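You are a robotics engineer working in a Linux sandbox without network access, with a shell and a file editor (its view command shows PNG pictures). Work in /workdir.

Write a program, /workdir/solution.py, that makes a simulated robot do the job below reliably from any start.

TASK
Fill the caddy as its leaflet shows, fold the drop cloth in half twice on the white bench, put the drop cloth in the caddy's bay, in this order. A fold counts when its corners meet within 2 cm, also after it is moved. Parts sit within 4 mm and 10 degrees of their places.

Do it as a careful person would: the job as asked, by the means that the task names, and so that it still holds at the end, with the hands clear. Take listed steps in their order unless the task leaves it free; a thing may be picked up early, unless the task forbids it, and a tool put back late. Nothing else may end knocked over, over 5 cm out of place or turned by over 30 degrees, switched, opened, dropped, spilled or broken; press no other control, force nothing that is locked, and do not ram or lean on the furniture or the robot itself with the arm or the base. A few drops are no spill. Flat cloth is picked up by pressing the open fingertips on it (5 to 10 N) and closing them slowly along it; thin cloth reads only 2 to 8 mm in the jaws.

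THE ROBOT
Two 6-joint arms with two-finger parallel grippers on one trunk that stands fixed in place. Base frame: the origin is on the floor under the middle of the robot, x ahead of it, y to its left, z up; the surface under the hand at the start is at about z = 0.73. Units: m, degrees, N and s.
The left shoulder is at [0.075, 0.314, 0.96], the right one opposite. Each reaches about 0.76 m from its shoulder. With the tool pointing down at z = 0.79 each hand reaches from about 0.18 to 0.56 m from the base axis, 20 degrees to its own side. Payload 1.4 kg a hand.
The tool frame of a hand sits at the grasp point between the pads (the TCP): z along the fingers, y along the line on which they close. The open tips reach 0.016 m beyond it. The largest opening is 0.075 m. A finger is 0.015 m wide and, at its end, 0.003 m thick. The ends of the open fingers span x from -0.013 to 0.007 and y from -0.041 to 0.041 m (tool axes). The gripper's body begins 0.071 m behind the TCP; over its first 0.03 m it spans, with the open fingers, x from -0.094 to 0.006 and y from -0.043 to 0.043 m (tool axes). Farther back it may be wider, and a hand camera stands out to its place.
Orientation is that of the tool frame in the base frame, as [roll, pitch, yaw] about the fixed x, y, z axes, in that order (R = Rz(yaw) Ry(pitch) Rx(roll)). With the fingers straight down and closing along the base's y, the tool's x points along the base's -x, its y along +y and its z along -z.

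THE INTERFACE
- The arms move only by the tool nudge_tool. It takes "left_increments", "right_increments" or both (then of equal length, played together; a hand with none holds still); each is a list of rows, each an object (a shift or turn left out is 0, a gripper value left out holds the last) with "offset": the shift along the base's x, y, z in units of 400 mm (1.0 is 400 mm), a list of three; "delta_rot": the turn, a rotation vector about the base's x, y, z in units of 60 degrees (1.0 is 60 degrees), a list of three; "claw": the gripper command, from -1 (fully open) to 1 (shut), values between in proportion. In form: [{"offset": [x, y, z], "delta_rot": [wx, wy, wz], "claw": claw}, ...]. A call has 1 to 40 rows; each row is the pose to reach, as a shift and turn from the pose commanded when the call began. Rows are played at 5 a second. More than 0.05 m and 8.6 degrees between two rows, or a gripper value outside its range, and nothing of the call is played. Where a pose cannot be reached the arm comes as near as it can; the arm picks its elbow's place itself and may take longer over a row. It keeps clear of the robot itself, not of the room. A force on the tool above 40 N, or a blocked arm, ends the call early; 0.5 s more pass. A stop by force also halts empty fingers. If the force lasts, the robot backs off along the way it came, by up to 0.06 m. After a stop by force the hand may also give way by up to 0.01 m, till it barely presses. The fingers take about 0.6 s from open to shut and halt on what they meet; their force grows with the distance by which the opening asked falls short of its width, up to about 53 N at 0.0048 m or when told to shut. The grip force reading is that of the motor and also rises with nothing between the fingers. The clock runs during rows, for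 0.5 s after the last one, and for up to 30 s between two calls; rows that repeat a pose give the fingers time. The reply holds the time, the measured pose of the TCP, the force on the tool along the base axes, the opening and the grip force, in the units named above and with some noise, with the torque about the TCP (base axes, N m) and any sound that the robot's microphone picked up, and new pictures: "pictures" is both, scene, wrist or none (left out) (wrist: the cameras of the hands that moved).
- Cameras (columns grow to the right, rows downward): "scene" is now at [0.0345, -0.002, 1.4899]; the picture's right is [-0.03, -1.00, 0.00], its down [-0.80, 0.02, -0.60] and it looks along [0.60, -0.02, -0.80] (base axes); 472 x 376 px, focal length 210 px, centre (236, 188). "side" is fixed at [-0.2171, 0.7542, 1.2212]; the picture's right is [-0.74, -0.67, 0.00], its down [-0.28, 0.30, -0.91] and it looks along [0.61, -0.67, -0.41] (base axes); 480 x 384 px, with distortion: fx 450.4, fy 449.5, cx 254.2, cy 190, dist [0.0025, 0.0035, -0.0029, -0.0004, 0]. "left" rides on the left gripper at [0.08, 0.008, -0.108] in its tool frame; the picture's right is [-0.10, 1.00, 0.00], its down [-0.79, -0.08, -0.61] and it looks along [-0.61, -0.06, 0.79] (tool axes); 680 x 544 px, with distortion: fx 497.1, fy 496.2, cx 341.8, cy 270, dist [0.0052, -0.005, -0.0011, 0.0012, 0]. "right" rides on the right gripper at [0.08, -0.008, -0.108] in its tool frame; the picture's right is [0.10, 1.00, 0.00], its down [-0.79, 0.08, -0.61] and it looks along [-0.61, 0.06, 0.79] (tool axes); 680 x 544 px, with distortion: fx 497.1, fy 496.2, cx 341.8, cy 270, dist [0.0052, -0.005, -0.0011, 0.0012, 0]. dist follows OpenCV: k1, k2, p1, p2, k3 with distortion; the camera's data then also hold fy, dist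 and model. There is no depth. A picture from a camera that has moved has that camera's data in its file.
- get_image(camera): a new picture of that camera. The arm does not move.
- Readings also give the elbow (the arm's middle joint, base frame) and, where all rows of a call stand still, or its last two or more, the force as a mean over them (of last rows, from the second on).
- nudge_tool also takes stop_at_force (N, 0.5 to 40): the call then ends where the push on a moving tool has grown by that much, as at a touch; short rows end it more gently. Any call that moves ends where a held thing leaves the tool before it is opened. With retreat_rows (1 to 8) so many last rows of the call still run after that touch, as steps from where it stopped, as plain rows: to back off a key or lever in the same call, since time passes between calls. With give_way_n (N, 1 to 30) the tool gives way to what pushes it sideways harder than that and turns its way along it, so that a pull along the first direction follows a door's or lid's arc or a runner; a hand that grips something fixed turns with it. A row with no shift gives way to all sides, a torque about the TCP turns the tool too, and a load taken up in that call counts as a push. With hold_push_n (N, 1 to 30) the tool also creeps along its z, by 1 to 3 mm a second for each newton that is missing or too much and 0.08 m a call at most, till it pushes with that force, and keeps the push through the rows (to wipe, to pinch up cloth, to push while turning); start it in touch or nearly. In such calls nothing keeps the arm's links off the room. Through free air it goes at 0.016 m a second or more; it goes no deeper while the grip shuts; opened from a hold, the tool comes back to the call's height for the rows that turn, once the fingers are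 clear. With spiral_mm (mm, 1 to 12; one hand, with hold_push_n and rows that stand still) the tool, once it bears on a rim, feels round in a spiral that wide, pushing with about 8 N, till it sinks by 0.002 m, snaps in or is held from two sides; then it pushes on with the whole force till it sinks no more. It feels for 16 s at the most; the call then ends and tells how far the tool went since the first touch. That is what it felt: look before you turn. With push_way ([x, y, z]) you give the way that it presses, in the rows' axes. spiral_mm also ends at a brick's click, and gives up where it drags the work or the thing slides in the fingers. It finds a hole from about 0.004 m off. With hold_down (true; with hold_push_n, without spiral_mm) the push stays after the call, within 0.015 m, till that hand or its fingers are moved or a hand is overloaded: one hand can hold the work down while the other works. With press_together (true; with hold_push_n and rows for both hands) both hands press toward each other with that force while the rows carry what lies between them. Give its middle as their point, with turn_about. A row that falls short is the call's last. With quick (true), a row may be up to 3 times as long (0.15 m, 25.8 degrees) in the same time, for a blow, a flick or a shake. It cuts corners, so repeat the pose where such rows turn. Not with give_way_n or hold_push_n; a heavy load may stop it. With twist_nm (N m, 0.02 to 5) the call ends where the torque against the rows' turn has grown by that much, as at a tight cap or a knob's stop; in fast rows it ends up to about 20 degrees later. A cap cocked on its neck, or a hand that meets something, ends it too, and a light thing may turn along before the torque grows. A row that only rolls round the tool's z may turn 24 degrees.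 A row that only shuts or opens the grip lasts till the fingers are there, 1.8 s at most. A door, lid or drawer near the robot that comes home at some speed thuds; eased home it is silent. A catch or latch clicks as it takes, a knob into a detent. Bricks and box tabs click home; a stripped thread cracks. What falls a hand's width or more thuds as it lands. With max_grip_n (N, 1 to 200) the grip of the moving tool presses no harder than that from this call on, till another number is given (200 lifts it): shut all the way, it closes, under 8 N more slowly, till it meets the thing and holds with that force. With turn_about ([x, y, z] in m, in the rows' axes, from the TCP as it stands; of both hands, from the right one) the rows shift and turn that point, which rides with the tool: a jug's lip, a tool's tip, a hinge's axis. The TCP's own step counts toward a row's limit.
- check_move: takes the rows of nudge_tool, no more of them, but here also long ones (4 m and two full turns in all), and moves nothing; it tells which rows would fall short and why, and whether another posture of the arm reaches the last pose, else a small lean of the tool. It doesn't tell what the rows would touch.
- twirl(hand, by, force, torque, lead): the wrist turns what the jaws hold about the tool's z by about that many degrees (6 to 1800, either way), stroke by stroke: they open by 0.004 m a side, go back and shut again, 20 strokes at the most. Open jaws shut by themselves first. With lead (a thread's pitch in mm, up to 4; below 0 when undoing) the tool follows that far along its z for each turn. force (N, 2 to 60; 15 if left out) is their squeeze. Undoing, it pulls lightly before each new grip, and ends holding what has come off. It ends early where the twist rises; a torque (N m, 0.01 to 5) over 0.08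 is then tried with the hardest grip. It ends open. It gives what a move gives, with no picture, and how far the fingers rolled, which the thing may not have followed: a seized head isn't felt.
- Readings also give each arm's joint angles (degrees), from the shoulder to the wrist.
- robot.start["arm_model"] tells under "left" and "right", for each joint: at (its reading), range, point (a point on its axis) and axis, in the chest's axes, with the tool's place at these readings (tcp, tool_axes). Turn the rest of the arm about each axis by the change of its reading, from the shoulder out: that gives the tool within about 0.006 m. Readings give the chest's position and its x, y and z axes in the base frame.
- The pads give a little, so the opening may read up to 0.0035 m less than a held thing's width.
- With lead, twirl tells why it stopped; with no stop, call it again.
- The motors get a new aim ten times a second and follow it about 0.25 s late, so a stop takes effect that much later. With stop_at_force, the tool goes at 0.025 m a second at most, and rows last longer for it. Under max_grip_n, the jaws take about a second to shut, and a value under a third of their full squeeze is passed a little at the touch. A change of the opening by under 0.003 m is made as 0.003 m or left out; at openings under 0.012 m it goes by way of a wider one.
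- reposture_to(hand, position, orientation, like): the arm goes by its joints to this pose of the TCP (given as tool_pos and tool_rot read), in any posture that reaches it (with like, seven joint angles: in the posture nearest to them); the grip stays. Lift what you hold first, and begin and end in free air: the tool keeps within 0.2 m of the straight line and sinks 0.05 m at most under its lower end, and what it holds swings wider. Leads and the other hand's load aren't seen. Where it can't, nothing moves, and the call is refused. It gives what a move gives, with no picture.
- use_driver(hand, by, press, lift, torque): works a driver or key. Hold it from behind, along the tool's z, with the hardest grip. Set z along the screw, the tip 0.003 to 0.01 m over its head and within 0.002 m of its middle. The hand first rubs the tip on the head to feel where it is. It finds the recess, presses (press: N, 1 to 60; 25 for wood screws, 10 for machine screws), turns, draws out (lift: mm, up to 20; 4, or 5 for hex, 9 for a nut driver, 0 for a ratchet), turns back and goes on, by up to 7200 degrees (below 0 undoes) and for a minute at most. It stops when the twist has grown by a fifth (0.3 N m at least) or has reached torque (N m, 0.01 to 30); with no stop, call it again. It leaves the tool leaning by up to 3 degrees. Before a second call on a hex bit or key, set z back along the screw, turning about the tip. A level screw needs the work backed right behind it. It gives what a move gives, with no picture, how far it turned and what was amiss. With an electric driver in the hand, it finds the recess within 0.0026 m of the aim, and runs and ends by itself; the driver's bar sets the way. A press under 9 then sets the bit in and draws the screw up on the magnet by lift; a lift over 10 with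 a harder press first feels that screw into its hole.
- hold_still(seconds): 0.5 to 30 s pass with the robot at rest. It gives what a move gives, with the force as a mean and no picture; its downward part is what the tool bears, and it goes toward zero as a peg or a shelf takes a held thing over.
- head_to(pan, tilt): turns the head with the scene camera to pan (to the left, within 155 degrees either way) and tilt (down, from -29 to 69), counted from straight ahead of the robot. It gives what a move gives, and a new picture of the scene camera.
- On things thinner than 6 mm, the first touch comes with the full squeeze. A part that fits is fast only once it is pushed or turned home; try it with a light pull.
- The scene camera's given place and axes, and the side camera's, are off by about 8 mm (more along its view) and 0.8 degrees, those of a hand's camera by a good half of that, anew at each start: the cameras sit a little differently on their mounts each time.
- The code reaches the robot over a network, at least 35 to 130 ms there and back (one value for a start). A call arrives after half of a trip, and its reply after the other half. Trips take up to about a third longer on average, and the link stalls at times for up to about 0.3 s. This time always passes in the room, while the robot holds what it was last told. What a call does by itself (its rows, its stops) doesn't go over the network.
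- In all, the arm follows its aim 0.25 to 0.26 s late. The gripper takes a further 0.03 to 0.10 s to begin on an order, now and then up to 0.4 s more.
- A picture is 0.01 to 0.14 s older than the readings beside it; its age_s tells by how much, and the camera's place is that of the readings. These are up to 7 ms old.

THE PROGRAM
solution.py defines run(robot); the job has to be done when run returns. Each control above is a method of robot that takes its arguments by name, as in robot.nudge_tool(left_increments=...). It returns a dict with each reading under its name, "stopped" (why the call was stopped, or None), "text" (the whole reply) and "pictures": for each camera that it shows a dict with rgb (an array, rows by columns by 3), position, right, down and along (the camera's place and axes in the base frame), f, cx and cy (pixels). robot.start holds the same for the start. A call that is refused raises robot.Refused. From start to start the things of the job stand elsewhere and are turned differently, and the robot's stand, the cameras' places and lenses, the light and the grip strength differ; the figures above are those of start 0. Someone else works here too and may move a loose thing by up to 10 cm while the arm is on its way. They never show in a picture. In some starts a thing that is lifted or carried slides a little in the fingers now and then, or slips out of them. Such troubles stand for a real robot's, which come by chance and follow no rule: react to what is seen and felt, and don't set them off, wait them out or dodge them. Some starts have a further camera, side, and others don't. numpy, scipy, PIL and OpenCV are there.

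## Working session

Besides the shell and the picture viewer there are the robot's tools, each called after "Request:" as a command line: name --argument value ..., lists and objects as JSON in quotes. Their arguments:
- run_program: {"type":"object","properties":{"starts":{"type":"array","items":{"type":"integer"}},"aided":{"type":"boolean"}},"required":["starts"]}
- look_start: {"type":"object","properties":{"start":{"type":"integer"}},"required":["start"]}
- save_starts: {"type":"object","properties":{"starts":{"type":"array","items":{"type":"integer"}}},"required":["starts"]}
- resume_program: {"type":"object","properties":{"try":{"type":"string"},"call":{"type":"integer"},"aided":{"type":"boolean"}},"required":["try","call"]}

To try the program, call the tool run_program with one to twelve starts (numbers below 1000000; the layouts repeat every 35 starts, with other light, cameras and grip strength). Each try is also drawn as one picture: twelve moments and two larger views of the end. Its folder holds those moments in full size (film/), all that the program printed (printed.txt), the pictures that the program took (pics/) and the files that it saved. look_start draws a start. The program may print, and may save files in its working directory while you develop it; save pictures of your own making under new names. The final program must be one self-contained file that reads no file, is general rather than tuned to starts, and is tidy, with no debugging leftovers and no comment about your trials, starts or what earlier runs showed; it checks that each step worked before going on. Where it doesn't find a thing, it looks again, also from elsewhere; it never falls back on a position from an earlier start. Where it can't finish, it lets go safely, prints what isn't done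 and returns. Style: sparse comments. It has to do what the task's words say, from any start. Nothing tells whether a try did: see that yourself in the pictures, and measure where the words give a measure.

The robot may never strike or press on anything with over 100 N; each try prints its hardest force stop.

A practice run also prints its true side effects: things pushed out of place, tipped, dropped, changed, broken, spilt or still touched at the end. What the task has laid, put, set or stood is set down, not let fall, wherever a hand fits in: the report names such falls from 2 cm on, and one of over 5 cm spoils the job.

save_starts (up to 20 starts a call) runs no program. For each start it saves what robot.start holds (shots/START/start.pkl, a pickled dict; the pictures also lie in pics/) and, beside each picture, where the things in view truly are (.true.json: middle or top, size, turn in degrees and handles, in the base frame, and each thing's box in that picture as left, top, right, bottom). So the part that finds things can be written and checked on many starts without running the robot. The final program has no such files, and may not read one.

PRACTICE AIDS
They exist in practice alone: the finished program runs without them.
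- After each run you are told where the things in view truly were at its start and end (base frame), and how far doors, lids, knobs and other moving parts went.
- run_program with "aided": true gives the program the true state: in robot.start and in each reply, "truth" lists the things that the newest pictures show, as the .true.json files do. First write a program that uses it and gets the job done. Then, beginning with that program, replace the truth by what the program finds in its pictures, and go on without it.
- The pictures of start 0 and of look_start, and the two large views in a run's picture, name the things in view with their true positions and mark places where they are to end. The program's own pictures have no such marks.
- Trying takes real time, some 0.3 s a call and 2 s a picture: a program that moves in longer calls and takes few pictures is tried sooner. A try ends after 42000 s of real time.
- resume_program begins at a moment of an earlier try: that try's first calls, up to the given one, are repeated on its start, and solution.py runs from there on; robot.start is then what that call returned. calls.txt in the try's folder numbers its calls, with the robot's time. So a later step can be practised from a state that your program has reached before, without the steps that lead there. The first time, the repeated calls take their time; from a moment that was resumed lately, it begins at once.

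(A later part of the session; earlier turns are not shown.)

```bash
cd /workdir; cat dev/x21.py dev/x24.py dev/report.py dev/z1.py dev/dc.sh; cat dev/rec.py | head -150
```

```text
exec(open('/workdir/dev/report.py').read())
STARTS = [1, 2, 3, 5, 7, 8, 10, 12, 13, 15, 16, 19]
def run(robot):
    w = fresh_state(Folder, Recorder(robot)); w.first_truth = dict(w.robot.truth); gauge_on(w); t0 = time.time()
    w.world.parts = {('seat', name): w.world.seat(name) for name in Caddy.HOLES} | {i: w.world.brush_at_home(i) for i in range(3)}
    for c in PAINTS:
        t = w.robot.truth.get(c + ' paint pot')
        if t and not isinstance(robot, Fake): w.world.parts[c] = Part(c, w.mine(t['centre']) - [0, 0, .022])
    if isinstance(robot, Fake): w.world.parts = {name: w.world.seat(name) for name in Caddy.HOLES}
    try:
        quarter = w.fold_again(w.fold_once(w.find_sheet()))
        w.take_corners(quarter); w.stow(); w.park(*w.arms)
    except Exception: log(traceback.format_exc()); print('ERR')
    finally: log('real %.0f sim %.0f' % (time.time() - t0, w.reply['time']))
exec(open('/workdir/dev/report.py').read())
import json
TWIST = {1: -20, 2: -20, 12: -20, 18: -20, 5: -6, 13: -6, 15: -6, 8: 12, 6: 36, 16: 36, 14: 36, 17: 36}
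class Probe(Folder):
    def drape(s, hang, goal, way, spin, drag, twist=0): super().drape(hang, goal, way, spin, drag, radians(TWIST[START]))
    def at(s, half):
        if isinstance(s.robot, Fake): return np.zeros((4, 2))
        return 1000 * (half.local(s.mine(np.array(s.robot.truth['drop cloth']['own_corners']))) - np.array([[0, 1, 0], [0, -1, 0], [0, -1, 0], [0, 1, 0]]) * [*Sheet.HALF, 0])[:, :2]
    def squeeze(s, width, force, **k):
        a = s.left
        for i in range(3):
            if s.send({a: [a.aim] * 4}, {a: np.r_[np.linspace(a.width, width, 4)[1:], width]}, **k): break
            s.bear_down([a], force, openings={a: a.width})
        return i
    def ladder(s, half):
        a, rng = s.left, np.random.default_rng(START); c = s.at(half); shift = np.zeros(3)
        for j, cell in enumerate((0, 4, -4, 2, -2, 0, 0)):
            e = (c[3, 1] - c[0, 1] + c[2, 1] - c[1, 1]) / 2000
            opening, share, inset = ((.0405, 0, .019), (.0405, 1, .019), (.046, 1, .019), (.0405, .5, .010), (.036, .5, .019), (.046, .5, .019))[(j + list(TWIST).index(START)) % 6]
            spot = np.array([inset, .01472 * cell - .0003 + share * e, .002])
            p, R = s.stance({a: (half.world(spot), attitude(half.place[2], radians(27)))}, [3, 1, 1], .04, pressing=True)[a]; p0 = p; p = p + shift
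            if j == 0: s.travel({a: a.raised(p, R, p[2] + .04)}, openings={a: opening})
            s.reach({a: a.raised(p, R, p[2] + .016)}, tries=1, openings={a: opening})
            for attempt in range(3):
                s.reach({a: a.raised(p, R, p[2] + 0.007)}, 0.001, speed=0.25)
                s.move({a: a.line([(p - 0.004 * UP, R)])}, 0.15, free=False)
                s.bear_down([a], 8, pictures='wrist')
                seen = fingertips_on(half, s.picture(a), spot[2]); error = at_height(half.world(seen) - half.world(spot), 0) if seen is not None else 0 * UP
                if attempt == 2 or abs(error @ R[:, 1]) < .0015 and norm(error) < .005: break
                s.lift_fingers({a: (p, R)}); p = p - (.8 if attempt < 1 else .5) * error
            shift = p - p0; c = s.at(half)
            for force in (8, 16, 26) if j < 6 else (26,):
                s.bear_down([a], force); F0 = a.force[2]; w0 = a.width
                stops = s.squeeze(opening - .012, force, pictures='wrist'); n = s.robot.n; d = s.at(half); w1, g, F1 = a.width, s.reply['left_grip_force'], a.force[2]
                s.squeeze(opening + .003, force); s.bear_down([a], 3); s.grip({a: opening}, 2, pictures='wrist') if 0 else s.robot.get_image(camera='left'); r = s.at(half)
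                draw = lambda u, v: [round(float(x), 1) for x in ((u - v)[1, 1] - (u - v)[0, 1], (u - v)[2, 1] - (u - v)[3, 1])]
                log('   PROBE', json.dumps(dict(j=j, n=n, cell=cell, o=opening, share=share, inset=inset, force=force, F=[round(F0, 1), round(F1, 1)], g=g, w=[round(1000 * w0, 1), round(1000 * w1, 1)], stops=stops,
                    seen=None if seen is None else np.round(1000 * (seen - [0, .01472 * cell, 0]), 1).tolist(), c=c.round(1).tolist(), d=d.round(1).tolist(), r=r.round(1).tolist(), draw=draw(d, c), rest=draw(r, c))))
                caught = draw(d, c)[1] > 5; c = r
                s.lift_fingers({a: (p, R)})
                if caught or force == 26: break
                s.grip({a: opening}, 2); s.move({a: a.line([(p - 0.004 * UP, R)])}, 0.15, free=False)
def run(robot):
    w = fresh_state(Probe, Recorder(robot)); w.first_truth = dict(w.robot.truth); gauge_on(w); t0 = time.time()
    w.world.parts = {('seat', name): w.world.seat(name) for name in Caddy.HOLES} | {i: w.world.brush_at_home(i) for i in range(3)}
    for c in PAINTS:
        t = w.robot.truth.get(c + ' paint pot')
        if t and not isinstance(robot, Fake): w.world.parts[c] = Part(c, w.mine(t['centre']) - [0, 0, .022])
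    if isinstance(robot, Fake): w.world.parts = {name: w.world.seat(name) for name in Caddy.HOLES}; robot.n = 0
    try: w.ladder(w.fold_once(w.find_sheet())); w.park(*w.arms)
    except Exception: log(traceback.format_exc()); print('ERR')
    finally: log('real %.0f sim %.0f' % (time.time() - t0, w.reply['time']))
ints = lambda a: str((1000 * np.asarray(a)).round().astype(int).tolist()).replace(' ', '')
tenths = lambda a: str((1000 * np.asarray(a)).round(1).tolist()).replace(' ', '')
def spread(c): return round(1000 * max(norm(p - q) for p in c for q in c))
def true_corners(w, cams=None):
    "corners in the program's frame, or None without aid"
    if not w.robot.truth or isinstance(w.robot, Fake): return None
    for c in cams or (('side',) if 'side' in w.robot.start['pictures'] else ('scene',)):
        w.robot.get_image(camera=c)
    return w.mine(np.array(w.robot.truth['drop cloth']['own_corners']))
def report(w, tag, *a):
    t = '%d t%.0f' % (w.robot.n, w.reply['time'])
    if tag == 'over':
        log('  ', t, 'over', [tenths((present(h)[0] - s) @ np.c_[level(x[0]), level(x[0] + pi / 2), UP]) for h, (s, x) in a[0].items()])
        if len(a[0]) == 1 and w.robot.truth and not isinstance(w.robot, Fake): w.robot.get_image(camera=next(iter(a[0])).name)
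        return
    if tag == 'set':
        h, mark, seen, spot = a
        return log('   >>', t, 'set', h.name[0], 'seen', None if seen is None else tenths(seen - spot), 'read', tenths(mark.local(present(h)[0]) - spot), 'F %.0f w %.1f' % (h.force[2], 1000 * h.width))
    if tag in ('led', 'bench', 'again', 'pinched') and w.robot.truth and not isinstance(w.robot, Fake): w.robot.get_image(camera='left')
    if tag == 'carried' and a[0] in (8, 12) and len(a[1]) == 2:
        (pl, al), (pr, ar) = present(w.left), present(w.right); u = unit(at_height(pr - pl, 0)); v = np.cross(UP, u); v *= np.sign(v @ (a[1][w.left][0][12] - a[1][w.left][0][8]))
        log('   STATE', a[0], np.r_[1000 * norm(pl - pr), 1000 * (pl - pr)[2], np.degrees([wrap(al[0] - bearing(u)), al[1:] @ u[:2], -al[1:] @ v[:2], wrap(ar[0] - bearing(-u)), -ar[1:] @ u[:2], -ar[1:] @ v[:2]])].round().astype(int).tolist())
    if tag == 'carried' and a[0] not in (3, 11, 12): return
    if tag == 'located' and w.robot.truth and not isinstance(w.robot, Fake): c = w.mine(np.array(w.robot.truth['drop cloth']['own_corners']))
    else: c = true_corners(w)
    widths = 'w ' + tenths([h.width for h in w.arms])
    if tag == 'located': w.mark = a[0]; widths = '%s %s share %.2f' % (type(a[0]).__name__, a[0].place, a[1])
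    if c is None: return log('   >>', t, tag, widths)
    if tag == 'located':
        loc = w.mark.local(c); kind = type(w.mark)
        if kind is Sheet: loc -= np.array([[-1, 1, 0], [-1, -1, 0], [1, -1, 0], [1, 1, 0]]) * [*Sheet.HALF, 0]
        if kind is Half: loc -= np.array([[0, 1, 0], [0, -1, 0], [0, -1, 0], [0, 1, 0]]) * [*Sheet.HALF, 0]
        log('   >>', t, tag, widths, tenths(loc[:, :2]), spread(c) if kind is Quarter else 'xo,e ' + tenths((loc[3] - loc[0] + loc[2] - loc[1])[:2] / 2) if kind is Half else ''); w.before = c
    elif tag in ('pinched', 'led'):
        log('   >>', t, tag, widths, 'moved', ints((c - w.before) @ w.mark.frame[1][:, :2])); w.before = c
    elif tag == 'corners':
        log('   >>', t, tag, a[0], widths, spread(c), ints((c - present(w.right)[0]) @ w.right.pose()[1])); w.robot.get_image(camera='right')
    elif tag == 'bay':
        log('   >>', t, 'BAY', spread(c), ints(w.world.caddy.local(c) - [0, .055, 0]))
    else:
        log('   >>', t, tag, a[0] if a else '', widths, spread(c), ints(c - c.mean(0)), 'z', ints(c[:, 2].min() - BENCH))
def gauge_on(w):
    if not w.robot.truth: return
    oc = np.array(w.first_truth['drop cloth']['own_corners']); true = Sheet([*oc.mean(0)[:2], bearing(oc[3] + oc[2] - oc[0] - oc[1])]); sh = Sheet(w.world.sheet.place)
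    w.mine = lambda p: sh.world(true.local(np.array(p)))


LIMIT = 1900
class Logged(Helper):
    def get_bearings(s):
        s.first_truth = dict(s.robot.truth); super().get_bearings(); dump_state(s); gauge_on(s)
        for a in s.arms: log(a.name, 'tilt', a.tilt, 'shift', a.shift, 'offsets', np.degrees(a.offsets))
    def fill(s):
        try: super().fill()
        except Exception as e:
            if isinstance(e, TimeoutError): raise
            log(traceback.format_exc()); print('FILL', repr(e)); s.retire()
        log('FILLED real %.0f sim %.0f' % (time.time() - s.t0, s.reply['time']), len(s.world.done)); dump_state(s, 'filled')
def run(robot):
    w = Logged(Recorder(robot)); w.t0 = time.time(); todo = [1, 2, 3, 4]
    try: w.work(todo)
    except Exception as e: log(traceback.format_exc()); print(todo, repr(e))
    try: w.retire()
    except Exception: log(traceback.format_exc()); print('ERR retire')
    log('real %.0f sim %.0f' % (time.time() - w.t0, w.reply['time']))
#!/bin/bash
# dc.sh driver : dry run of a cloth driver on ten starts
cd /workdir; export OMP_NUM_THREADS=1
timeout 550 python dev/dryc.py $1 ${A:-1 2 3 7 10 19} > /tmp/a.txt 2>&1 & timeout 550 python dev/dryc.py $1 ${B:-5 8 12 13 15 16} > /tmp/b.txt 2>&1; wait
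cat /tmp/a.txt /tmp/b.txt | grep -v "${HIDE:-GAPS 0.00[0-3]}" | grep -v '^ *File\|^ *[~^]\|^Trace\|^$' | grep -v 'GAPS sidle 0.0[2-9]\|GAPS sidle 0.[1-9]' | sed 's/np.int64//g' | tr -s ' ' | tr '\n' ';' | sed 's/--/\n--/g; s/GAPS //g'


# ---- development harness (not part of the final program)
import os, pickle, time, traceback
np.set_printoptions(precision=4, suppress=True, linewidth=170)
START = int(os.getcwd().split('start')[-1]) if 'start' in os.getcwd() else -1
_LOG = None; LIMIT = 1e9
def log(*a):
    global _LOG
    if _LOG is None: _LOG = open('log.txt', 'w') if START >= 0 else __import__('sys').stdout
    print(*a, file=_LOG, flush=True)
class Recorder:
    def __init__(s, robot):
        s._r = robot; s.start = robot.start; s.Refused = robot.Refused; s.n = 0
        s.f = open('calls.pkl', 'wb'); s._dump('start', {}, robot.start); s.truth = {}; s._truth(robot.start)
    def _truth(s, r):
        t = r.get('truth') or []
        if isinstance(t, dict): t = t.get('things', [])
        if t: s.fresh = t
        for x in t: s.truth[x['name']] = x
    def _dump(s, name, k, r):
        r = dict(r)
        if r.get('pictures'): r['pictures'] = {c: {**p, 'rgb': cv2.imencode('.png', np.asarray(p['rgb']), [cv2.IMWRITE_PNG_COMPRESSION, 1])[1]} for c, p in r['pictures'].items()}
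        pickle.dump((name, k, r), s.f); s.f.flush()
    def __getattr__(s, name):
        def call(**k):
            r = getattr(s._r, name)(**k); s.n += 1; s._dump(name, k, r); s._truth(r)
            if r.get('time', 0) > LIMIT: raise TimeoutError
            return r
        return call
def state_of(w):
    return dict(arms=[{k: v for k, v in a.__dict__.items()} for a in w.arms], marks=[m.place for m in (w.world.caddy, w.world.board, w.world.sheet)],
                parts={k: (p.foot, p.axis) for k, p in w.world.parts.items()}, done=w.world.done)
def dump_state(w, name='state'):
    pickle.dump(state_of(w), open(f'{name}.pkl', 'wb')); log('state', name, 'after call', w.robot.n)
def load_state(cls, robot, path):
    d = pickle.load(open(path, 'rb')); w = cls.__new__(cls); w.robot = robot; w.reply = robot.start; w.sightings = []
    w.left, w.right = w.arms = Arm.__new__(Arm), Arm.__new__(Arm)
    for a, s in zip(w.arms, d['arms']): a.__dict__.update({'tilt': np.array([-.002 * s['side'], .015, 0]), 'attempt': None, 'failures': [], 'shyness': 0, **s})
    w.world = World(*(k(p) for k, p in zip((Caddy, Board, Sheet), d['marks'])), w.arms)
    w.world.parts = {k: Part(k, *v) for k, v in d['parts'].items()}; w.world.done = d['done']
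    return w
def corners_now(w, cams=('scene', 'side')):
    for c in cams:
        try: w.robot.get_image(camera=c)
        except Exception: pass
    t = w.robot.truth.get('drop cloth', {}); return np.array(t.get('own_corners', np.zeros((4, 3)))), t.get('top_z'), t.get('lies_open')
def note(w, tag, *arms):
    for a in arms or w.arms:
        p, R = a.pose(); log(w.robot.n, tag, a.name, 'p', p, 'pitch %.1f' % np.degrees(np.arccos(-R[2, 2])), 'F', a.force, 'w %.4f g %.1f' % (a.width, w.reply[a.name + '_grip_force']), 'stop', w.reply['stopped'])
STIFF = np.array([80, 80, 80, 10, 10, 10.])
def push_aim(a, F):
    p, R, o, ax = forward(a.base, a.q + a.offsets); tau = np.cross(ax, p + R[:, 2] * .014 - o) @ F
    return a.q + a.lag[:, 0] + tau / STIFF + a.lag[:, 1] * np.clip(tau / STIFF / a.lag[:, 1], -1, 1)
def fresh_state(cls, robot):
    w = load_state(cls, robot, f'/workdir/states/s{START}.pkl')
    for a in w.arms:
        a.read(robot.start); a.forget_aim(); a.opening = OPEN; a.lag[:, 1] = radians([0.25, 1.1, 0.8, 0.6, 0.7, 0.7])
    if type(robot).__name__ == 'Fake': robot.arms = {a.name: a for a in w.arms}
    return w
if 'Fake' not in globals(): Fake = int
```

```bash
cd /workdir; for s in 1 2 3 5 7 8 12 13 15 18 19; do echo "-- $s"; sed -n '/located Half/,$p' runs/036_start$s/log.txt | grep -E "closed|pinched" | sed 's/p \[[^]]*\]//' | cut -c1-150 | head -4; done; grep -E "MOVE|NOPLAN|TROUBLE|DROPPED|SEATED|TRY|notice|Trouble:" runs/036_start8/log.txt | cut -c1-170 | head -50
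```

```text
-- 1
411 closed right  pitch 22.3 F [-2.1  0.1 12.2] w 0.0019 g 54.7 stop None
411 closed left  pitch 27.9 F [-0.3  0.4 10.8] w 0.0029 g 55.0 stop None
   >> 413 t1050 pinched w [2.9,1.9] moved [[-1,-16],[0,18],[-2,18],[-1,-14]]
-- 2
397 closed right  pitch 25.6 F [-0.4 -0.5 12.1] w 0.0028 g 57.4 stop None
397 closed left  pitch 27.2 F [-1.   0.1 11.3] w 0.0022 g 56.7 stop None
   >> 399 t1019 pinched w [2.2,2.8] moved [[2,-17],[3,16],[11,5],[13,0]]
   >> 406 t1025 pinched w [2.0,2.8] moved [[1,-1],[-2,2],[-1,-1],[1,0]]
-- 3
373 closed right  pitch 25.6 F [ 1.2 -0.1 12.2] w 0.0068 g 7.1 stop None
373 closed left  pitch 27.0 F [-1.2  0.2 14.4] w 0.0062 g 8.2 stop None
   >> 375 t842 pinched w [6.0,2.6] moved [[3,-16],[2,15],[-6,14],[0,-16]]
-- 5
392 closed right  pitch 20.0 F [ 1.7 -0.1 13.8] w 0.0023 g 51.9 stop None
392 closed left  pitch 23.3 F [ 0.5 -1.  16.3] w 0.0040 g 6.9 stop None
   >> 394 t907 pinched w [4.0,2.0] moved [[-8,-22],[-8,13],[-10,14],[-5,-19]]
-- 7
350 closed right  pitch 25.5 F [-3.5 -1.1 11.4] w 0.0026 g 56.2 stop None
350 closed left  pitch 27.4 F [-1.2  0.9 13.4] w 0.0022 g 53.9 stop None
   >> 352 t818 pinched w [2.2,2.6] moved [[6,-17],[7,16],[8,3],[7,-6]]
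   >> 358 t823 pinched w [1.9,2.6] moved [[1,1],[-1,1],[1,-1],[1,1]]
-- 8
359 closed right  pitch 25.7 F [-0.3  0.7 12. ] w 0.0021 g 55.1 stop None
359 closed left  pitch 27.5 F [ 0.9  0.2 11.2] w 0.0023 g 43.3 stop None
   >> 361 t989 pinched w [2.1,1.8] moved [[3,-19],[4,16],[-3,13],[3,-13]]
   >> 367 t996 pinched w [2.1,1.8] moved [[0,1],[1,-1],[1,-3],[2,1]]
-- 12
339 closed right  pitch 25.5 F [-1.5 -0.1 12.6] w 0.0032 g 53.3 stop None
339 closed left  pitch 27.0 F [-0.5  0.9 10.7] w 0.0022 g 53.6 stop None
   >> 341 t794 pinched w [2.2,3.2] moved [[-2,-17],[3,15],[1,15],[-3,-15]]
   >> 347 t804 pinched w [2.2,3.2] moved [[1,-1],[0,0],[0,0],[0,0]]
-- 13
337 closed right  pitch 25.7 F [-5.2 -2.8  9.6] w 0.0020 g 38.4 stop None
337 closed left  pitch 27.9 F [-1.1  1.  14.1] w 0.0032 g 49.4 stop None
   >> 339 t814 pinched w [3.2,2.0] moved [[5,-18],[0,16],[-2,17],[3,-16]]
-- 15
342 closed right  pitch 25.7 F [-2.5 -0.7 12.7] w 0.0027 g 53.5 stop None
342 closed left  pitch 27.8 F [-1.6  0.7 12.8] w 0.0065 g 12.6 stop None
   >> 344 t860 pinched w [5.7,2.7] moved [[6,-16],[0,21],[1,18],[4,-15]]
-- 18
341 closed right  pitch 23.4 F [-0.2  0.6 11.4] w 0.0021 g 49.9 stop None
341 closed left  pitch 27.5 F [ 1.1 -0.2 10.9] w 0.0072 g 9.3 stop None
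   >> 343 t812 pinched w [6.6,2.1] moved [[1,-17],[4,15],[-1,16],[0,-17]]
-- 19
422 closed right  pitch 26.0 F [-6.1 -1.4 11.4] w 0.0076 g 22.8 stop None
422 closed left  pitch 27.2 F [-1.1  1.9 12.9] w 0.0019 g 58.3 stop None
   >> 424 t1013 pinched w [1.9,2.4] moved [[4,-15],[5,18],[12,1],[11,-2]]
   >> 432 t1022 pinched w [2.4,2.4] moved [[0,0],[1,-1],[0,0],[0,0]]
   notice red [0.3075 0.4184 0.7521] [0.01 0.01 1.  ] 0.37 0.27
   notice yellow [0.4042 0.4232 0.753 ] [0.02 0.01 1.  ] 0.30 0.22
   notice green [0.5907 0.271  0.7454] [ 0.99  0.13 -0.  ] 0.21 0.14
   notice blue [0.2901 0.2497 0.7661] [ 0.01 -0.01  1.  ] 0.41 0.39
   notice black None
   notice white [0.5469 0.3934 0.7528] [0.01 0.01 1.  ] 0.30 0.26
   notice black [0.2056 0.284  0.753 ] [0. 0. 1.] 0.10 0.11
   notice black [0.2055 0.283  0.7599] [-0. -0.  1.] 0.11 0.08
   notice black [0.2064 0.2824 0.7524] [ 0. -0.  1.] 0.09 0.10
   notice black [0.2051 0.2843 0.754 ] [0. 0. 1.] 0.16 0.11
   notice black None
   notice black None
   notice black [0.2012 0.0746 0.7449] [-0.98  0.19  0.  ] 0.04 0.02
   notice black None
   notice black None
   notice black None
   notice black None
   notice black None
   notice black None
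   notice black None
   notice black None
   notice black None
   notice black None
   notice black [ 0.7117 -0.2123  0.7453] [-0.28  0.96 -0.  ] 0.06 0.06
   notice black [ 0.1743 -0.6182  0.7525] [ 0.   -0.01  1.  ] 0.06 0.06
   notice black None
   notice black None
MOVE red left pitch 25 worth 0.025 [0.33  0.    0.731] t 183
   notice red [0.3076 0.4193 0.7533] [0.01 0.01 1.  ] 0.72 0.27
   notice red [0.3325 0.0025 0.7542] [ 0.   -0.01  1.  ] 0.72 0.29
MOVE red right pitch 25 worth 0.031 [ 0.3322 -0.1975  0.736 ] t 211
   notice red [ 0.3307 -0.0007  0.7531] [ 0. -0.  1.] 0.68 0.28
TRY red 0 5 r 0.27 aimed [-0.1  0.5] at [ 0.2 -0.6 -3.9] IN lag2 0.44
SEATED red [-0.6 -0.3 -0.7] [ 0.0013 -0.0058  1.    ] 0.34 t 252
MOVE yellow left pitch 25 worth 0.026 [0.33  0.    0.731] t 252
   notice yellow [0.4053 0.422  0.7533] [0.01 0.   1.  ] 0.65 0.28
   notice yellow [0.3312 0.003  0.7542] [ 0.   -0.01  1.  ] 0.71 0.25
MOVE yellow right pitch 25 worth 0.032 [ 0.3262 -0.2488  0.736 ] t 280
   notice yellow [ 0.3286 -0.0007  0.7519] [-0.  0.  1.] 0.46 0.29
TRY yellow 0 2 r 0.25 aimed [-0.6  0.7] at [-0.2 -0.  -4.9] IN lag2 0.02
SEATED yellow [ 0.6  0.1 -0.4] [ 0.0046 -0.0005  1.    ] 0.43 t 316
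MOVE green left pitch 105 worth 0.012 [0.3057 0.0745 0.746 ] t 316
   notice green [0.5913 0.2696 0.7459] [ 0.99  0.12 -0.  ] 0.73 0.32
   notice green [0.3238 0.0717 0.7474] [1.   0.01 0.01] 0.71 0.29
MOVE green left pitch 60 worth 0.019 [0.38  0.225 0.742] t 349
   notice green [0.3225 0.0737 0.7475] [ 1.    0.01 -0.01] 0.65 0.19
   notice green [0.3859 0.2243 0.7666] [0. 0. 1.] 0.64 0.19
MOVE green left pitch 25 worth 0.025 [0.33  0.    0.731] t 386
   notice green [0.3871 0.2258 0.7664] [0.01 0.   1.  ] 0.71 0.28
   notice green [ 0.3335 -0.004   0.7544] [-0.   -0.01  1.  ] 0.71 0.30
```

```bash
cd /workdir; cat src/h_grasp.py src/i_fill.py
```

```text
# -------------------------------------------------------------------- grasps

SPINS = radians(np.arange(0, 360, 10))


def grips(part):
    """Ways to hold the part, each as the part in the tool frame."""
    ways = []
    for pitch in np.arange(-60, 61, 5) if part.upright else np.arange(-180, 180, 7.5):
        axis = hand_frame(0, radians(pitch)).T @ UP
        spots = ((0.036, 0.002), (0.039, 0.006)) if part.is_pot else ((0.046, 0.003), (0.055, 0.003), (0.066, 0.003))
        if not part.upright:
            spots = ((0.022, 0.003), (0.022, 0.009), (0.034, 0.006)) if part.is_pot else ((0.05, 0.009), (0.066, 0.009))
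        ways += [Part(part.name, depth * UP - height * axis, axis) for height, depth in spots]
    return ways


def pitch_of(held):
    return np.arctan2(-held.axis[0], -held.axis[2])


def holding(held, target, spins, lift=0):
    """Tool poses that put the held part on the target, or above it, turned about its axis."""
    side = NORTH if abs(target.axis[2]) > 0.7 else UP
    R = frame_along(target.axis, side) @ about(UP, spins) @ frame_along(held.axis, NORTH).T
    return target.foot - R @ held.foot + lift * UP, R


def stand_off(p, R):
    """From where the open hand looks at a part and goes to grasp it."""
    return p + R @ [0.01, 0, -0.055], R


def lifted(p, R, sunk):
    """Where the hand takes a part first: straight out of a hole, and out from under the trunk."""
    return p + (0.022 + sunk) * UP + (not sunk) * 0.045 * np.maximum(-R[..., :1, 2], 0) * EAST, R


def comfort(world, arm, helds, target, gap):
    """For each grip and spin how well the arm can work at the target; negative if it cannot."""
    p, R = (np.array(a) for a in zip(*(holding(held, target, SPINS) for held in helds)))
    away = stand_off(p, R)[0]
    stations = np.array([p, lifted(p, R, target.sunk)[0], away, (p + away) / 2])
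    q = arm.joints(stations, R)
    stretch = 1 / np.maximum(sin(np.minimum(q[..., 2].min(0) + 1.33, pi / 2)), 0.1)
    room = np.minimum(0.1 * (margins(q).min((0, -1)) - 0.04), 0.012)
    room[(R[..., 2, 2] > -0.45) | (np.abs(bearing(p - arm.base)) > 1.9) | (stretch > 2.6)] = -1
    spheres, astray = hand_spheres(2 * (target.radius + gap)), ramp(-arm.side * target.foot[1], 0.1, 0.35)
    for at in stations:
        ok = room > 0
        room[ok] = np.minimum(room[ok], world.clearance(spheres, at[ok], R[ok], (target.name,)) - 0.002 - 0.008 * astray)
    for at in [*stations, *(at + rise * UP for at in stations[1:3] for rise in (0.04, 0.08))]:
        ok = room > 0
        room[ok] = np.minimum(room[ok], trunk_clearance(arm, spheres, at[ok], R[ok]) - 0.004)
    askew = np.abs(wrap(bearing(np.cross(R[..., 1], UP)) - bearing(p - arm.base)))
    worth = room + 0.032 - 0.006 * (1 + R[..., 2, 2]) - 0.002 * askew - 0.008 * stretch - 0.016 * astray
    for at, axes in arm.failures:
        worth -= 0.02 * ((norm(p - at, axis=-1) < 0.025) & (norm(R - axes, axis=(-1, -2)) < 0.5))
    return np.where(room > 0, np.maximum(worth, 0.001), -1)


def resting_places(world, part, wish, count, axis=UP):
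    """Free and flat places near the wished one, off the cloth if that can be."""
    spots = at_height(wish, 0) + grid(0.26, 0.0125)
    around = world.floor(spots[:, None] + (part.radius + 0.015 if axis[2] else part.length / 2 + 0.01) * level(np.arange(8) * pi / 4))
    spots[:, 2] = around[:, 0]
    free = world.distance(spots + 0.055 * UP, (part.name,))
    _, cloth, _, caddy = world.regions(spots)
    usable = (np.ptp(around, axis=1) < 0.0005) & (np.abs(world.sheet.local(spots)[:, 0] + 0.035) < 0.135) & ~caddy & (free > 0.035)
    cost = norm((spots - wish)[:, :2], axis=1) - 2 * np.minimum(free, 0.055) + cloth * (0.15 if part.is_pot else 0.3)
    cost[~usable] = np.inf
    for _ in range(count):
        if cost.min() < np.inf:
            spot = spots[cost.argmin()]
            cost[norm(spots - spot, axis=1) < 0.04] = np.inf
            yield Part(part.name, spot if axis[2] else spot + part.radius * UP - axis * part.length / 2, axis)


class Move(NamedTuple):
    worth: float
    arm: Arm
    held: Part
    target: Part
    spin: float


def outlook(world, arm, held, p, R):
    """How well the hand camera sees the held part's foot and the other holes from poses at a seat; 0 to 1."""
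    eye, axes = arm.eye
    holes = np.array([world.seat(name).along(DEPTH) for name in Caddy.HOLES])
    x, y, z = np.moveaxis(((holes - p[:, None] - 0.025 * UP) @ R - eye) @ axes, -1, 0)
    shown = (np.abs(x) < 0.6 * z) & (y > -0.47 * z) & (y < 0.5 * np.abs(x) - 0.13 * z) & (np.abs(x) > 0.012)
    sight = np.linspace(eye, held.foot, 16) @ R.mT + p[:, None] + 0.025 * UP
    free = np.min([world.parts[name].distance(sight).min(-1) for name in world.done] + [np.ones(len(p))], 0)
    _, y, z = (held.foot - eye) @ axes
    return ramp(y / z, -0.48, -0.33) * ramp(shown.sum(-1), -3, 3) * ramp(pitch_of(held), 0, 0.2).clip(0.5) * ramp(free, -0.01, 0.005)


def move_to(world, arm, ways, target):
    """The best way to put a part on the target, or None; ways holds grips and how good each is to take."""
    moves = []
    for (held, take), puts in zip(ways, comfort(world, arm, [held for held, _ in ways], target, 0.004 if target.sunk else 0.007)
                                  if ways else ()):
        if puts.max() > 0:
            worths = (take + puts + 2 * np.minimum(take, puts)) / 4 - 0.005 * ramp(pitch_of(held), 0.4, 0.1)
            if target.sunk:
                worths -= 0.012 * (1 - outlook(world, arm, held, *holding(held, target, SPINS)))
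            moves.append(Move(worths.max(), arm, held, target, SPINS[worths.argmax()]))
    return max(moves, key=lambda move: move.worth, default=None)


def best_move(world, part, picks, stages=range(4)):
    """Where a part had best go next: its seat, between the arms, upright near one arm, or lying another way."""
    places = {1: lambda arm: resting_places(world, part, np.array([0.33, 0, 0]), 14),
              2: lambda arm: resting_places(world, part, arm.base + 0.3 * level(-0.6 * arm.side), 6),
              3: lambda arm: (place for way in (0, 0.8, -0.8, 1.6, 2.4) for place in resting_places(
                  world, part, arm.base + 0.35 * level(-0.7 * arm.side), 3, level(way * arm.side)))}
    options = []
    for stage in stages:
        for arm, ways in picks.items():
            if not stage:
                move = move_to(world, arm, [way for way in ways if abs(pitch_of(way[0]) - 0.35) < 0.55 + 0.15 * (len(ways) == 1)],
                               world.seat(part.name))
                options += [move._replace(worth=move.worth - 0.012 * (arm.side > 0))] if move else []
                continue
            for target in places[stage](arm) if ways else ():
                if norm(target.middle - part.middle) > 0.04 or target.axis @ part.axis < 0.8 or len(ways) == 1:
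                    move = move_to(world, arm, ways, target)
                    then = move and (move if stage == 2 else plan_move(world, target, range(stage)))
                    if then:
                        options.append(move._replace(worth=min(move.worth, then.worth) - 0.006))
                        if move.worth > 0.024:
                            break
        best = max(options, key=lambda move: move.worth, default=None)
        if best and (stage or best.worth > 0.026):
            break
    return best


def plan_move(world, part, stages=range(4)):
    helds = grips(part)
    picks = {arm: [way for way in zip(helds, comfort(world, arm, helds, part, 0.006).max(1)) if way[1] > 0] for arm in world.arms}
    return best_move(world, part, picks, stages)


# --------------------------------------------------------- filling the caddy

LIFT = np.eye(6)[1]
PROBES = np.array([(0, 0), (0, 0), (0, 0), (-1, 0), (1, 0), (0, 1), (0, -1)]) * 0.0013


class Filler(Worker):
    """Brings pots and brushes to the caddy."""

    def glance(self, arm):
        return Tints(self.picture(arm), self.world)

    def clear_of_others(self, picture, part):
        """The picture with what stands before the part masked."""
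        eye = picture.view.p
        return picture.without(other for other in self.world.parts.values()
                               if other.name != part.name and norm((other.middle - eye)[:2]) < norm((part.middle - eye)[:2]))

    def recheck(self, part, pictures):
        return find_near(part, [self.clear_of_others(picture, part) for picture in pictures])

    def notice(self, name, pictures, centre, reach, least=SURE):
        """Look for the part round centre and remember where it is. Gives how sure that is."""
        if not pictures:
            return 0
        parts = self.world.parts
        found = [self.recheck(parts[name], pictures)] if name in parts else []
        if found and norm(found[0].middle - parts[name].middle) < 0.005:
            found[0].score *= 1.4
        if not found or found[0].score < 1.5 * SURE:
            found += [part for part in find_part(name, pictures, self.world, centre, reach) if not found or part.score > 1.3 * found[0].score]
        others = [other for other in parts.values() if other.name != name]
        found = [part for part in found if all(other.distance(part.middle) > 0.01 * (not other.is_pot) for other in others)]
        best = max(found, key=lambda part: part.score, default=None)
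        log('   notice', name, best and f'{best.middle} {best.axis.round(2)} {best.score:.2f} {best.rival:.2f}')  #D
        if best is None or best.score < least:
            return 0
        parts[name] = best.levelled()
        return best.score

    def look_at(self, spot, distance, pitch, arm=None, swing=0):
        """Pictures of a spot on the bench: one, or none if the arm finds no place for it."""
        arm = arm or (self.left if spot[1] > 0 else self.right)
        pose = self.viewpoint(arm, spot, distance, swing, pitch, lowest=0.85)
        with suppress(Trouble):
            if pose:
                self.travel({arm: pose}, openings={arm: OPEN}, rest=1, pictures='wrist')
                return [self.glance(arm)]
        return []

    def search(self, name):
        """Look for a part from above, first where it was last seen and then all over the bench, till it is clearly seen."""
        world = self.world
        x = world.sheet.place[0]
        last = world.parts[name].middle if name in world.parts else np.array([x - 0.2, world.board.place[1], BENCH])
        spots = [np.array([x + dx, y, BENCH]) for dx in (-0.19, 0, 0.15) for y in (-0.55, -0.35, -0.15, 0.05, 0.25, 0.45)]
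        best = 0, None
        for spot in [last] + sorted(spots, key=lambda spot: norm(spot - last)):
            score = self.notice(name, self.look_at(spot, 0.32, 0), spot, 0.2, SURE / 2)
            if 0 < score < 1.5 * SURE:
                spot = world.parts[name].middle
                score = self.notice(name, self.look_at(spot, 0.2, 15), spot, 0.05)
            if score >= 1.5 * SURE:
                return
            best = max(best, (score, world.parts.pop(name, None)), key=lambda option: option[0])
        if not best[0]:
            raise Trouble(f'{Part(name, last)} was not found')
        world.parts[name] = best[1]

    def roomy_opening(self, part, p, R):
        """The widest opening with which the fingers get to and from a grasp."""
        points = np.linspace(p, stand_off(p, R)[0], 4)
        for gap in (0.011, 0.009, 0.007, 0.005):
            if self.world.clearance(hand_spheres(2 * (part.radius + gap)), points, R, (part.name,)).min() > 0.004:
                break
        return 2 * (part.radius + gap)

    def confirm(self, arm, part):
        """Look at the part and its neighbours from close by. Gives the part, or None if it is somewhere else."""
        world, pictures = self.world, [self.glance(arm)]
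        if not self.notice(part.name, pictures, part.middle, 0.12):
            self.search(part.name)
            return None
        for other in list(world.parts.values()):
            if other.name != part.name and other.name not in world.done and other.distance(part.middle) < 0.07:
                other = self.recheck(other, pictures)
                if other.score > 2 * SURE:
                    world.parts[other.name] = other.levelled()
        seen = world.parts[part.name]
        return seen if norm(seen.middle - part.middle) < 0.015 and seen.axis @ part.axis > 0.97 else None

    def take(self, arm, held):
        """Pick the part up. Gives how it lies in the hand, or None if it has to be planned anew."""
        world, part = self.world, self.world.parts[held.name]
        spin = SPINS[comfort(world, arm, [held], part, 0.006).argmax()]
        p, R = arm.attempt = holding(held, part, spin)
        self.travel({arm: stand_off(p, R)}, openings={arm: self.roomy_opening(part, p, R)}, rest=1, pictures='wrist')
        note(self, 'hover', arm)  #D
        part = self.confirm(arm, part)
        if part is None:
            return None
        p, R = holding(held, part, spin)
        halfway, opening = (p + stand_off(p, R)[0]) / 2, self.roomy_opening(part, p, R)
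        if world.clearance(hand_spheres(opening), np.array([p, halfway]), R, (part.name,)).min() < -0.002:
            return None
        arrived = self.move({arm: arm.line([(halfway, R), (p, R)])}, 0.3, {arm: opening})
        if arrived and norm(arm.pose()[0] - p) > 0.003:
            arrived = self.reach({arm: (p, R)}, 0.003, 2, 0.2)
        log('   grasp miss', (1000 * (p - arm.pose()[0]) @ R).round(1), arrived)  #D
        if norm(arm.pose()[0] - p) > 0.005 + 0.003 * arrived:
            self.move({arm: arm.line([stand_off(p, R)])}, 0.3)
            raise Blocked(f'the {arm.name} hand did not get to {part}')
        self.grip({arm: 0}, max_grip_n=28 if part.is_pot else 36)
        note(self, 'gripped', arm)  #D
        p, R = arm.pose()
        if abs(arm.width - 2 * part.radius + 0.0015) > 0.004:
            self.let_go(arm, part)
            raise Trouble(f'the fingers missed {part}')
        guess = part.seen_from(p, R)
        guess.foot[1] = guess.axis[1] = guess.sunk = 0
        self.move({arm: arm.line([lifted(p, R, part.sunk)])}, 0.25, rest=1, pictures='wrist')
        note(self, 'lifted', arm)  #D
        return self.inspect(arm, guess, 1.1)[0]

    def inspect(self, arm, held, trust=1.4):
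        """How the part lies in the hand now, and the picture that shows it."""
        if arm.width < 1.4 * held.radius:
            raise Dropped
        picture = self.glance(arm)
        seen, score = find_held(held, self.clear_of_others(picture, held.moved(*arm.pose())), trust)
        log('   held', (1000 * seen.foot).round(1), '%.1f' % np.degrees(pitch_of(seen)), 'moved', (1000 * (seen.foot - held.foot)).round(1), '%.2f' % score)  #D
        return seen if score > 0.12 else held, picture.view

    def let_go(self, arm, part):
        self.ease(arm)
        p, R = arm.pose()
        self.grip({arm: self.roomy_opening(part, p, R)}, 3)
        log('   opening moved', (1000 * (arm.pose()[0] - p)).round(1))  #D
        self.move({arm: arm.line([stand_off(p, R)])}, 0.3, rest=1, pictures='wrist')
        note(self, 'left', arm)  #D

    def poise(self, arm, held, p, R, height):
        """Go to where the shoulder alone would lower the hand by that height to the pose."""
        lever = norm((p + R @ held.foot - arm.base)[:2]) - SHOULDER[0]
        pose = arm.pose(arm.joints(p, R) - LIFT * height / lever)
        if not self.move({arm: arm.line([pose])}, 0.25, rest=1, pictures='wrist') and norm(arm.pose()[0] - pose[0]) > 0.006:
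            raise Blocked(f'the {arm.name} hand was stopped on its way down')

    def set_down(self, arm, held, target, spin):
        """Lower the part by the shoulder until that lags behind, and let go."""
        self.travel({arm: holding(held, target, spin, 0.03)}, held, rest=1, pictures='wrist')
        note(self, 'above', arm)  #D
        held = self.inspect(arm, held)[0]
        p, R = holding(held, target, spin)
        self.poise(arm, held, p, R, 0.015)
        for _ in range(6):
            before = arm.q[1]
            step = np.clip(arm.pose()[0][2] - p[2] - 0.004, 0, 0.008) / -arm.jacobian(target.foot)[2, 1] + 0.016
            self.inch(arm, step * LIFT, free=False)
            log('   down', (1000 * (arm.pose()[0] - p)).round(1), 'short %.2f' % np.degrees(before + step - arm.q[1]), np.degrees(held.moved(*arm.pose()).axis[:2]).round(1))  #D
            height = arm.pose()[0][2] - p[2]
            if height < -0.015 or before + step - arm.q[1] > 0.008 + 0.008 * (height > 0.008):
                break
        if height > 0.016:
            self.move({arm: arm.line([(p + 0.04 * UP, R)])}, 0.25)
            raise Blocked(f'something is in the way of {held}')
        part = self.world.parts[held.name] = held.moved(*arm.pose()).levelled()
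        self.let_go(arm, part)
        self.notice(held.name, [self.glance(arm)], part.middle, 0.1)

    def enter(self, arm, held, seat, spin):
        """Bring the part's foot into its hole: the wrist aims, the shoulder lowers. Gives the grip and seat, or None."""
        first, bias, misses, aimings = held, np.zeros(3), 0, 0
        self.poise(arm, held, *holding(held, seat, spin, DEPTH), 0.007)
        while misses < len(PROBES):
            held, view = self.inspect(arm, held)
            if held.axis @ first.axis < 0.95 or norm(held.middle - first.middle) > 0.015:
                break
            part = held.moved(*arm.pose())
            seat = find_seat(part, view, self.world) or seat
            ahead = unit((part.foot - view.p) * [1, 1, 0])
            wanted = seat.along(DEPTH - 0.0007) + PROBES[misses] @ [ahead, np.cross(UP, ahead)]
            J, steps = arm.jacobian(part.foot), np.zeros(6)
            steps[[1, 3, 4]] = np.linalg.solve(J[:, [1, 3, 4]], wanted - part.foot - bias)
            tilt = norm(np.cross(held.moved(*arm.pose(arm.q + steps)).axis, UP))
            height, lever = -steps[1] * J[2, 1], -J[2, 1]
            errors = np.abs(steps) * norm(J, axis=0) * (1 - LIFT)
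            log('   aim h %.1f' % (1000 * height), 'wrist', (1000 * steps * norm(J, axis=0))[3:5].round(1), 'tilt %.1f' % np.degrees(tilt), 'lag', np.degrees(arm.lag[[1, 3, 4]]).round(2).tolist())  #D
            aimings += 1
            if aimings > 9:
                misses, aimings = misses + 1, 0
            elif height < 0.0015:
                self.inch(arm, (height - 0.006) / lever * LIFT, free=False, pictures='wrist')
            elif tilt > 0.045 + 0.005 * aimings or errors.max() > 0.012:
                self.poise(arm, held, *holding(held, seat, spin, DEPTH), 0.007)
            elif errors.max() > 0.0006 + 0.0001 * aimings or height > 0.014:
                steps[1] = (height > 0.012) * (height - 0.007) / lever
                self.inch(arm, steps * (errors > 0.0005) + steps * LIFT, pictures='wrist')
            else:
                self.inch(arm, (steps[1] + 0.016 + 0.001 / lever) * LIFT, free=False, pictures='wrist')
                view, part = self.picture(arm), held.moved(*arm.pose())
                seat, foot = find_seat(part, view, self.world) or seat, part.foot
                off = foot + bias - seat.along(DEPTH)
                log('TRY', held.name, misses, aimings, 'r %.2f' % lever, 'aimed', (1000 * steps * norm(J, axis=0))[3:5].round(1), 'at', (1000 * np.array([off @ ahead, off @ np.cross(UP, ahead), off[2]])).round(1), 'IN' if off[2] < -0.0022 else 'OUT', 'lag2 %.2f' % np.degrees(arm.aim[1] - arm.q[1] - arm.lag[1].sum()))  #D
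                if off[2] < -0.0022 and self.push_home(arm, held, seat, spin):
                    return held, seat
                if abs(off[2]) < 0.004:
                    bias -= 0.6 * (foot - view.p) * (off[2] + 0.0005) / (foot - view.p)[2]
                misses, aimings = misses + 1, 0
                self.inch(arm, (min(off[2], 0) - 0.006) / lever * LIFT, free=False, pictures='wrist')
        return None

    def push_home(self, arm, held, seat, spin):
        """Lower the part to the bottom of its hole; False if it sticks, and then it is drawn out again."""
        p, R = holding(held, seat, spin)
        for lift, most in ((0.008, 0.016), (-0.003, 0.011), (-0.007, 0.006)):
            self.move({arm: arm.line([(p + lift * UP, R)])}, 0.15, free=False)
            left = held.moved(*arm.pose()).foot[2] - seat.foot[2]
            log('   push', '%.1f' % (1000 * left), (1000 * (arm.pose()[0] - p)).round(1))  #D
            if left > most or norm((arm.pose()[0] - p)[:2]) > 0.006:
                self.move({arm: arm.line([(p + (DEPTH + 0.004) * UP, R)])}, 0.2, free=False)
                return False
            if left < 0.003:
                break
        return True

    def insert(self, arm, held, spin):
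        """Seat the part. Gives how it lies in the hand if that has to be planned anew."""
        world, name = self.world, held.name
        planned = world.seat(name)
        self.travel({arm: holding(held, planned, spin, DEPTH + 0.03)}, held, rest=1, pictures='wrist')
        note(self, 'over', arm)  #D
        seen, view = self.inspect(arm, held)
        seat = find_seat(seen.moved(*arm.pose()), view, world)
        log('   seat', seat and (1000 * (seat.foot - planned.foot)).round(1))  #D
        if seat is None:
            self.refind_caddy(view)
            raise Trouble(f'the hole for {held} cannot be seen')
        if norm(seat.foot - planned.foot) > 0.02 or seen.axis @ held.axis < 0.98:
            return seen
        result = self.enter(arm, seen, seat, spin)
        if result is None:
            raise Trouble(f'{held} does not go into its hole')
        world.parts[name] = result[1]
        self.let_go(arm, result[1])
        return None

    def check_seated(self, arm, name):
        """Look at the part in the caddy, from other sides if it is hidden."""
        world = self.world
        others = (picture for swing in (0, 45, -45) for picture in self.look_at(world.seat(name).middle, 0.2, 10, arm, swing))
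        for picture in chain([self.glance(arm)], others):
            seat = find_seat(world.seat(name), picture.view, world) or world.seat(name)
            part = self.recheck(seat, [picture])
            log('SEATED', name, (1000 * (part.middle - seat.middle)).round(1), part.axis, '%.2f' % part.score, 't %.0f' % self.reply['time'])  #D
            if part.score > 0.1 and norm(np.cross(part.middle - seat.middle, unit(seat.middle - picture.view.p))) < 0.0035 and part.axis[2] > 0.99:
                world.parts[name] = seat
                world.done.add(name)
                return
            if part.score > 2 * SURE:
                world.parts[name] = part
                return
        self.search(name)

    def refind_caddy(self, *views):
        """Where the caddy stands now: roughly by the head camera, and closely by these pictures of a hand."""
        world = self.world
        caddy = follow_landmark(world.caddy, self.look_round(-35, 55), radians(np.arange(-42, 43, 6)))
        fitted, share = fit_landmark(caddy, views, 0.03) if views else (caddy, 0)
        log('   caddy', (1000 * (fitted.place - world.caddy.place)).round(), '%.2f' % share)  #D
        world.caddy.place = (fitted if share > 0.45 else caddy).place
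        world.parts.update({name: world.seat(name) for name in world.done})

    def rise(self, arm):
        p, R = arm.pose()
        with suppress(Trouble):
            self.move({arm: arm.line([arm.raised(p, R, p[2] + 0.025)])}, 0.3, free=False)

    def deliver(self, arm, held, target):
        """Put the held part on the target, or else on the next best place. Gives where it went."""
        world, source = self.world, self.world.parts[held.name]
        for attempt in range(8):
            move = attempt < 4 and move_to(world, arm, [(held, 1)], world.seat(held.name) if target.sunk else target)
            move = move or best_move(world, source, {arm: [(held, 1)]}, range(attempt >= 4, 4))
            if move is None:
                break
            arm.attempt = holding(held, move.target, move.spin)
            with arm.wary():
                held = self.insert(arm, held, move.spin) if move.target.sunk else self.set_down(arm, held, move.target, move.spin)
            if held is None:
                return move.target
            self.rise(arm)
        raise Trouble(f'there is no place for {held}')

    def advance(self, name):
        """Bring the part one move nearer to its seat. False if no hand gets at it."""
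        world = self.world
        if name not in world.parts:
            self.search(name)
        move, held = plan_move(world, world.parts[name]), None
        if move is None:
            log('NOPLAN', name)  #D
            self.search(name)
            move = plan_move(world, world.parts[name])
        if move is None:
            return False
        log('MOVE', name, move.arm.name, 'pitch %.0f' % np.degrees(pitch_of(move.held)), 'worth %.3f' % move.worth, move.target.foot, 't %.0f' % self.reply['time'])  #D
        try:
            with move.arm.wary():
                held = self.take(move.arm, move.held)
            if held and self.deliver(move.arm, held, move.target).sunk:
                self.check_seated(move.arm, name)
        except Dropped:
            log('DROPPED', name)  #D
            self.grip({move.arm: OPEN})
            world.parts[name] = Part(name, at_height(move.arm.pose()[0], BENCH))
            self.search(name)
        return True

    def find_pots(self, views):
        pictures = [Tints(view, self.world) for view in views]
        for name in sorted(PAINTS, key='white'.__eq__):
            self.notice(name, pictures, self.world.board.frame[0], 0.28, SURE / 2)

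    def fill(self):
        world = self.world
        for name in [name for name in PAINTS if name not in world.parts]:
            with suppress(Trouble):
                self.search(name)
        farthest_first = sorted(range(3), key=lambda i: -norm(world.seat(i).foot - self.right.base))
        for group in (list(PAINTS), farthest_first):
            for name in group * 3:
                for arm in self.arms:
                    arm.take_heart()
                try:
                    for _ in range(9):
                        if name in world.done or not self.advance(name):
                            break
                except Trouble:
                    log(traceback.format_exc())  #D
                    if min(arm.opening for arm in self.arms) == 0:
                        raise
            missing = [str(Part(name, UP)) for name in group if name not in world.done]
            if missing:
                raise Trouble(f'not in the caddy: {", ".join(missing)}')
        self.refind_caddy(*(picture.view for picture in self.look_at(world.caddy.frame[0], 0.36, 10, self.right)))
```

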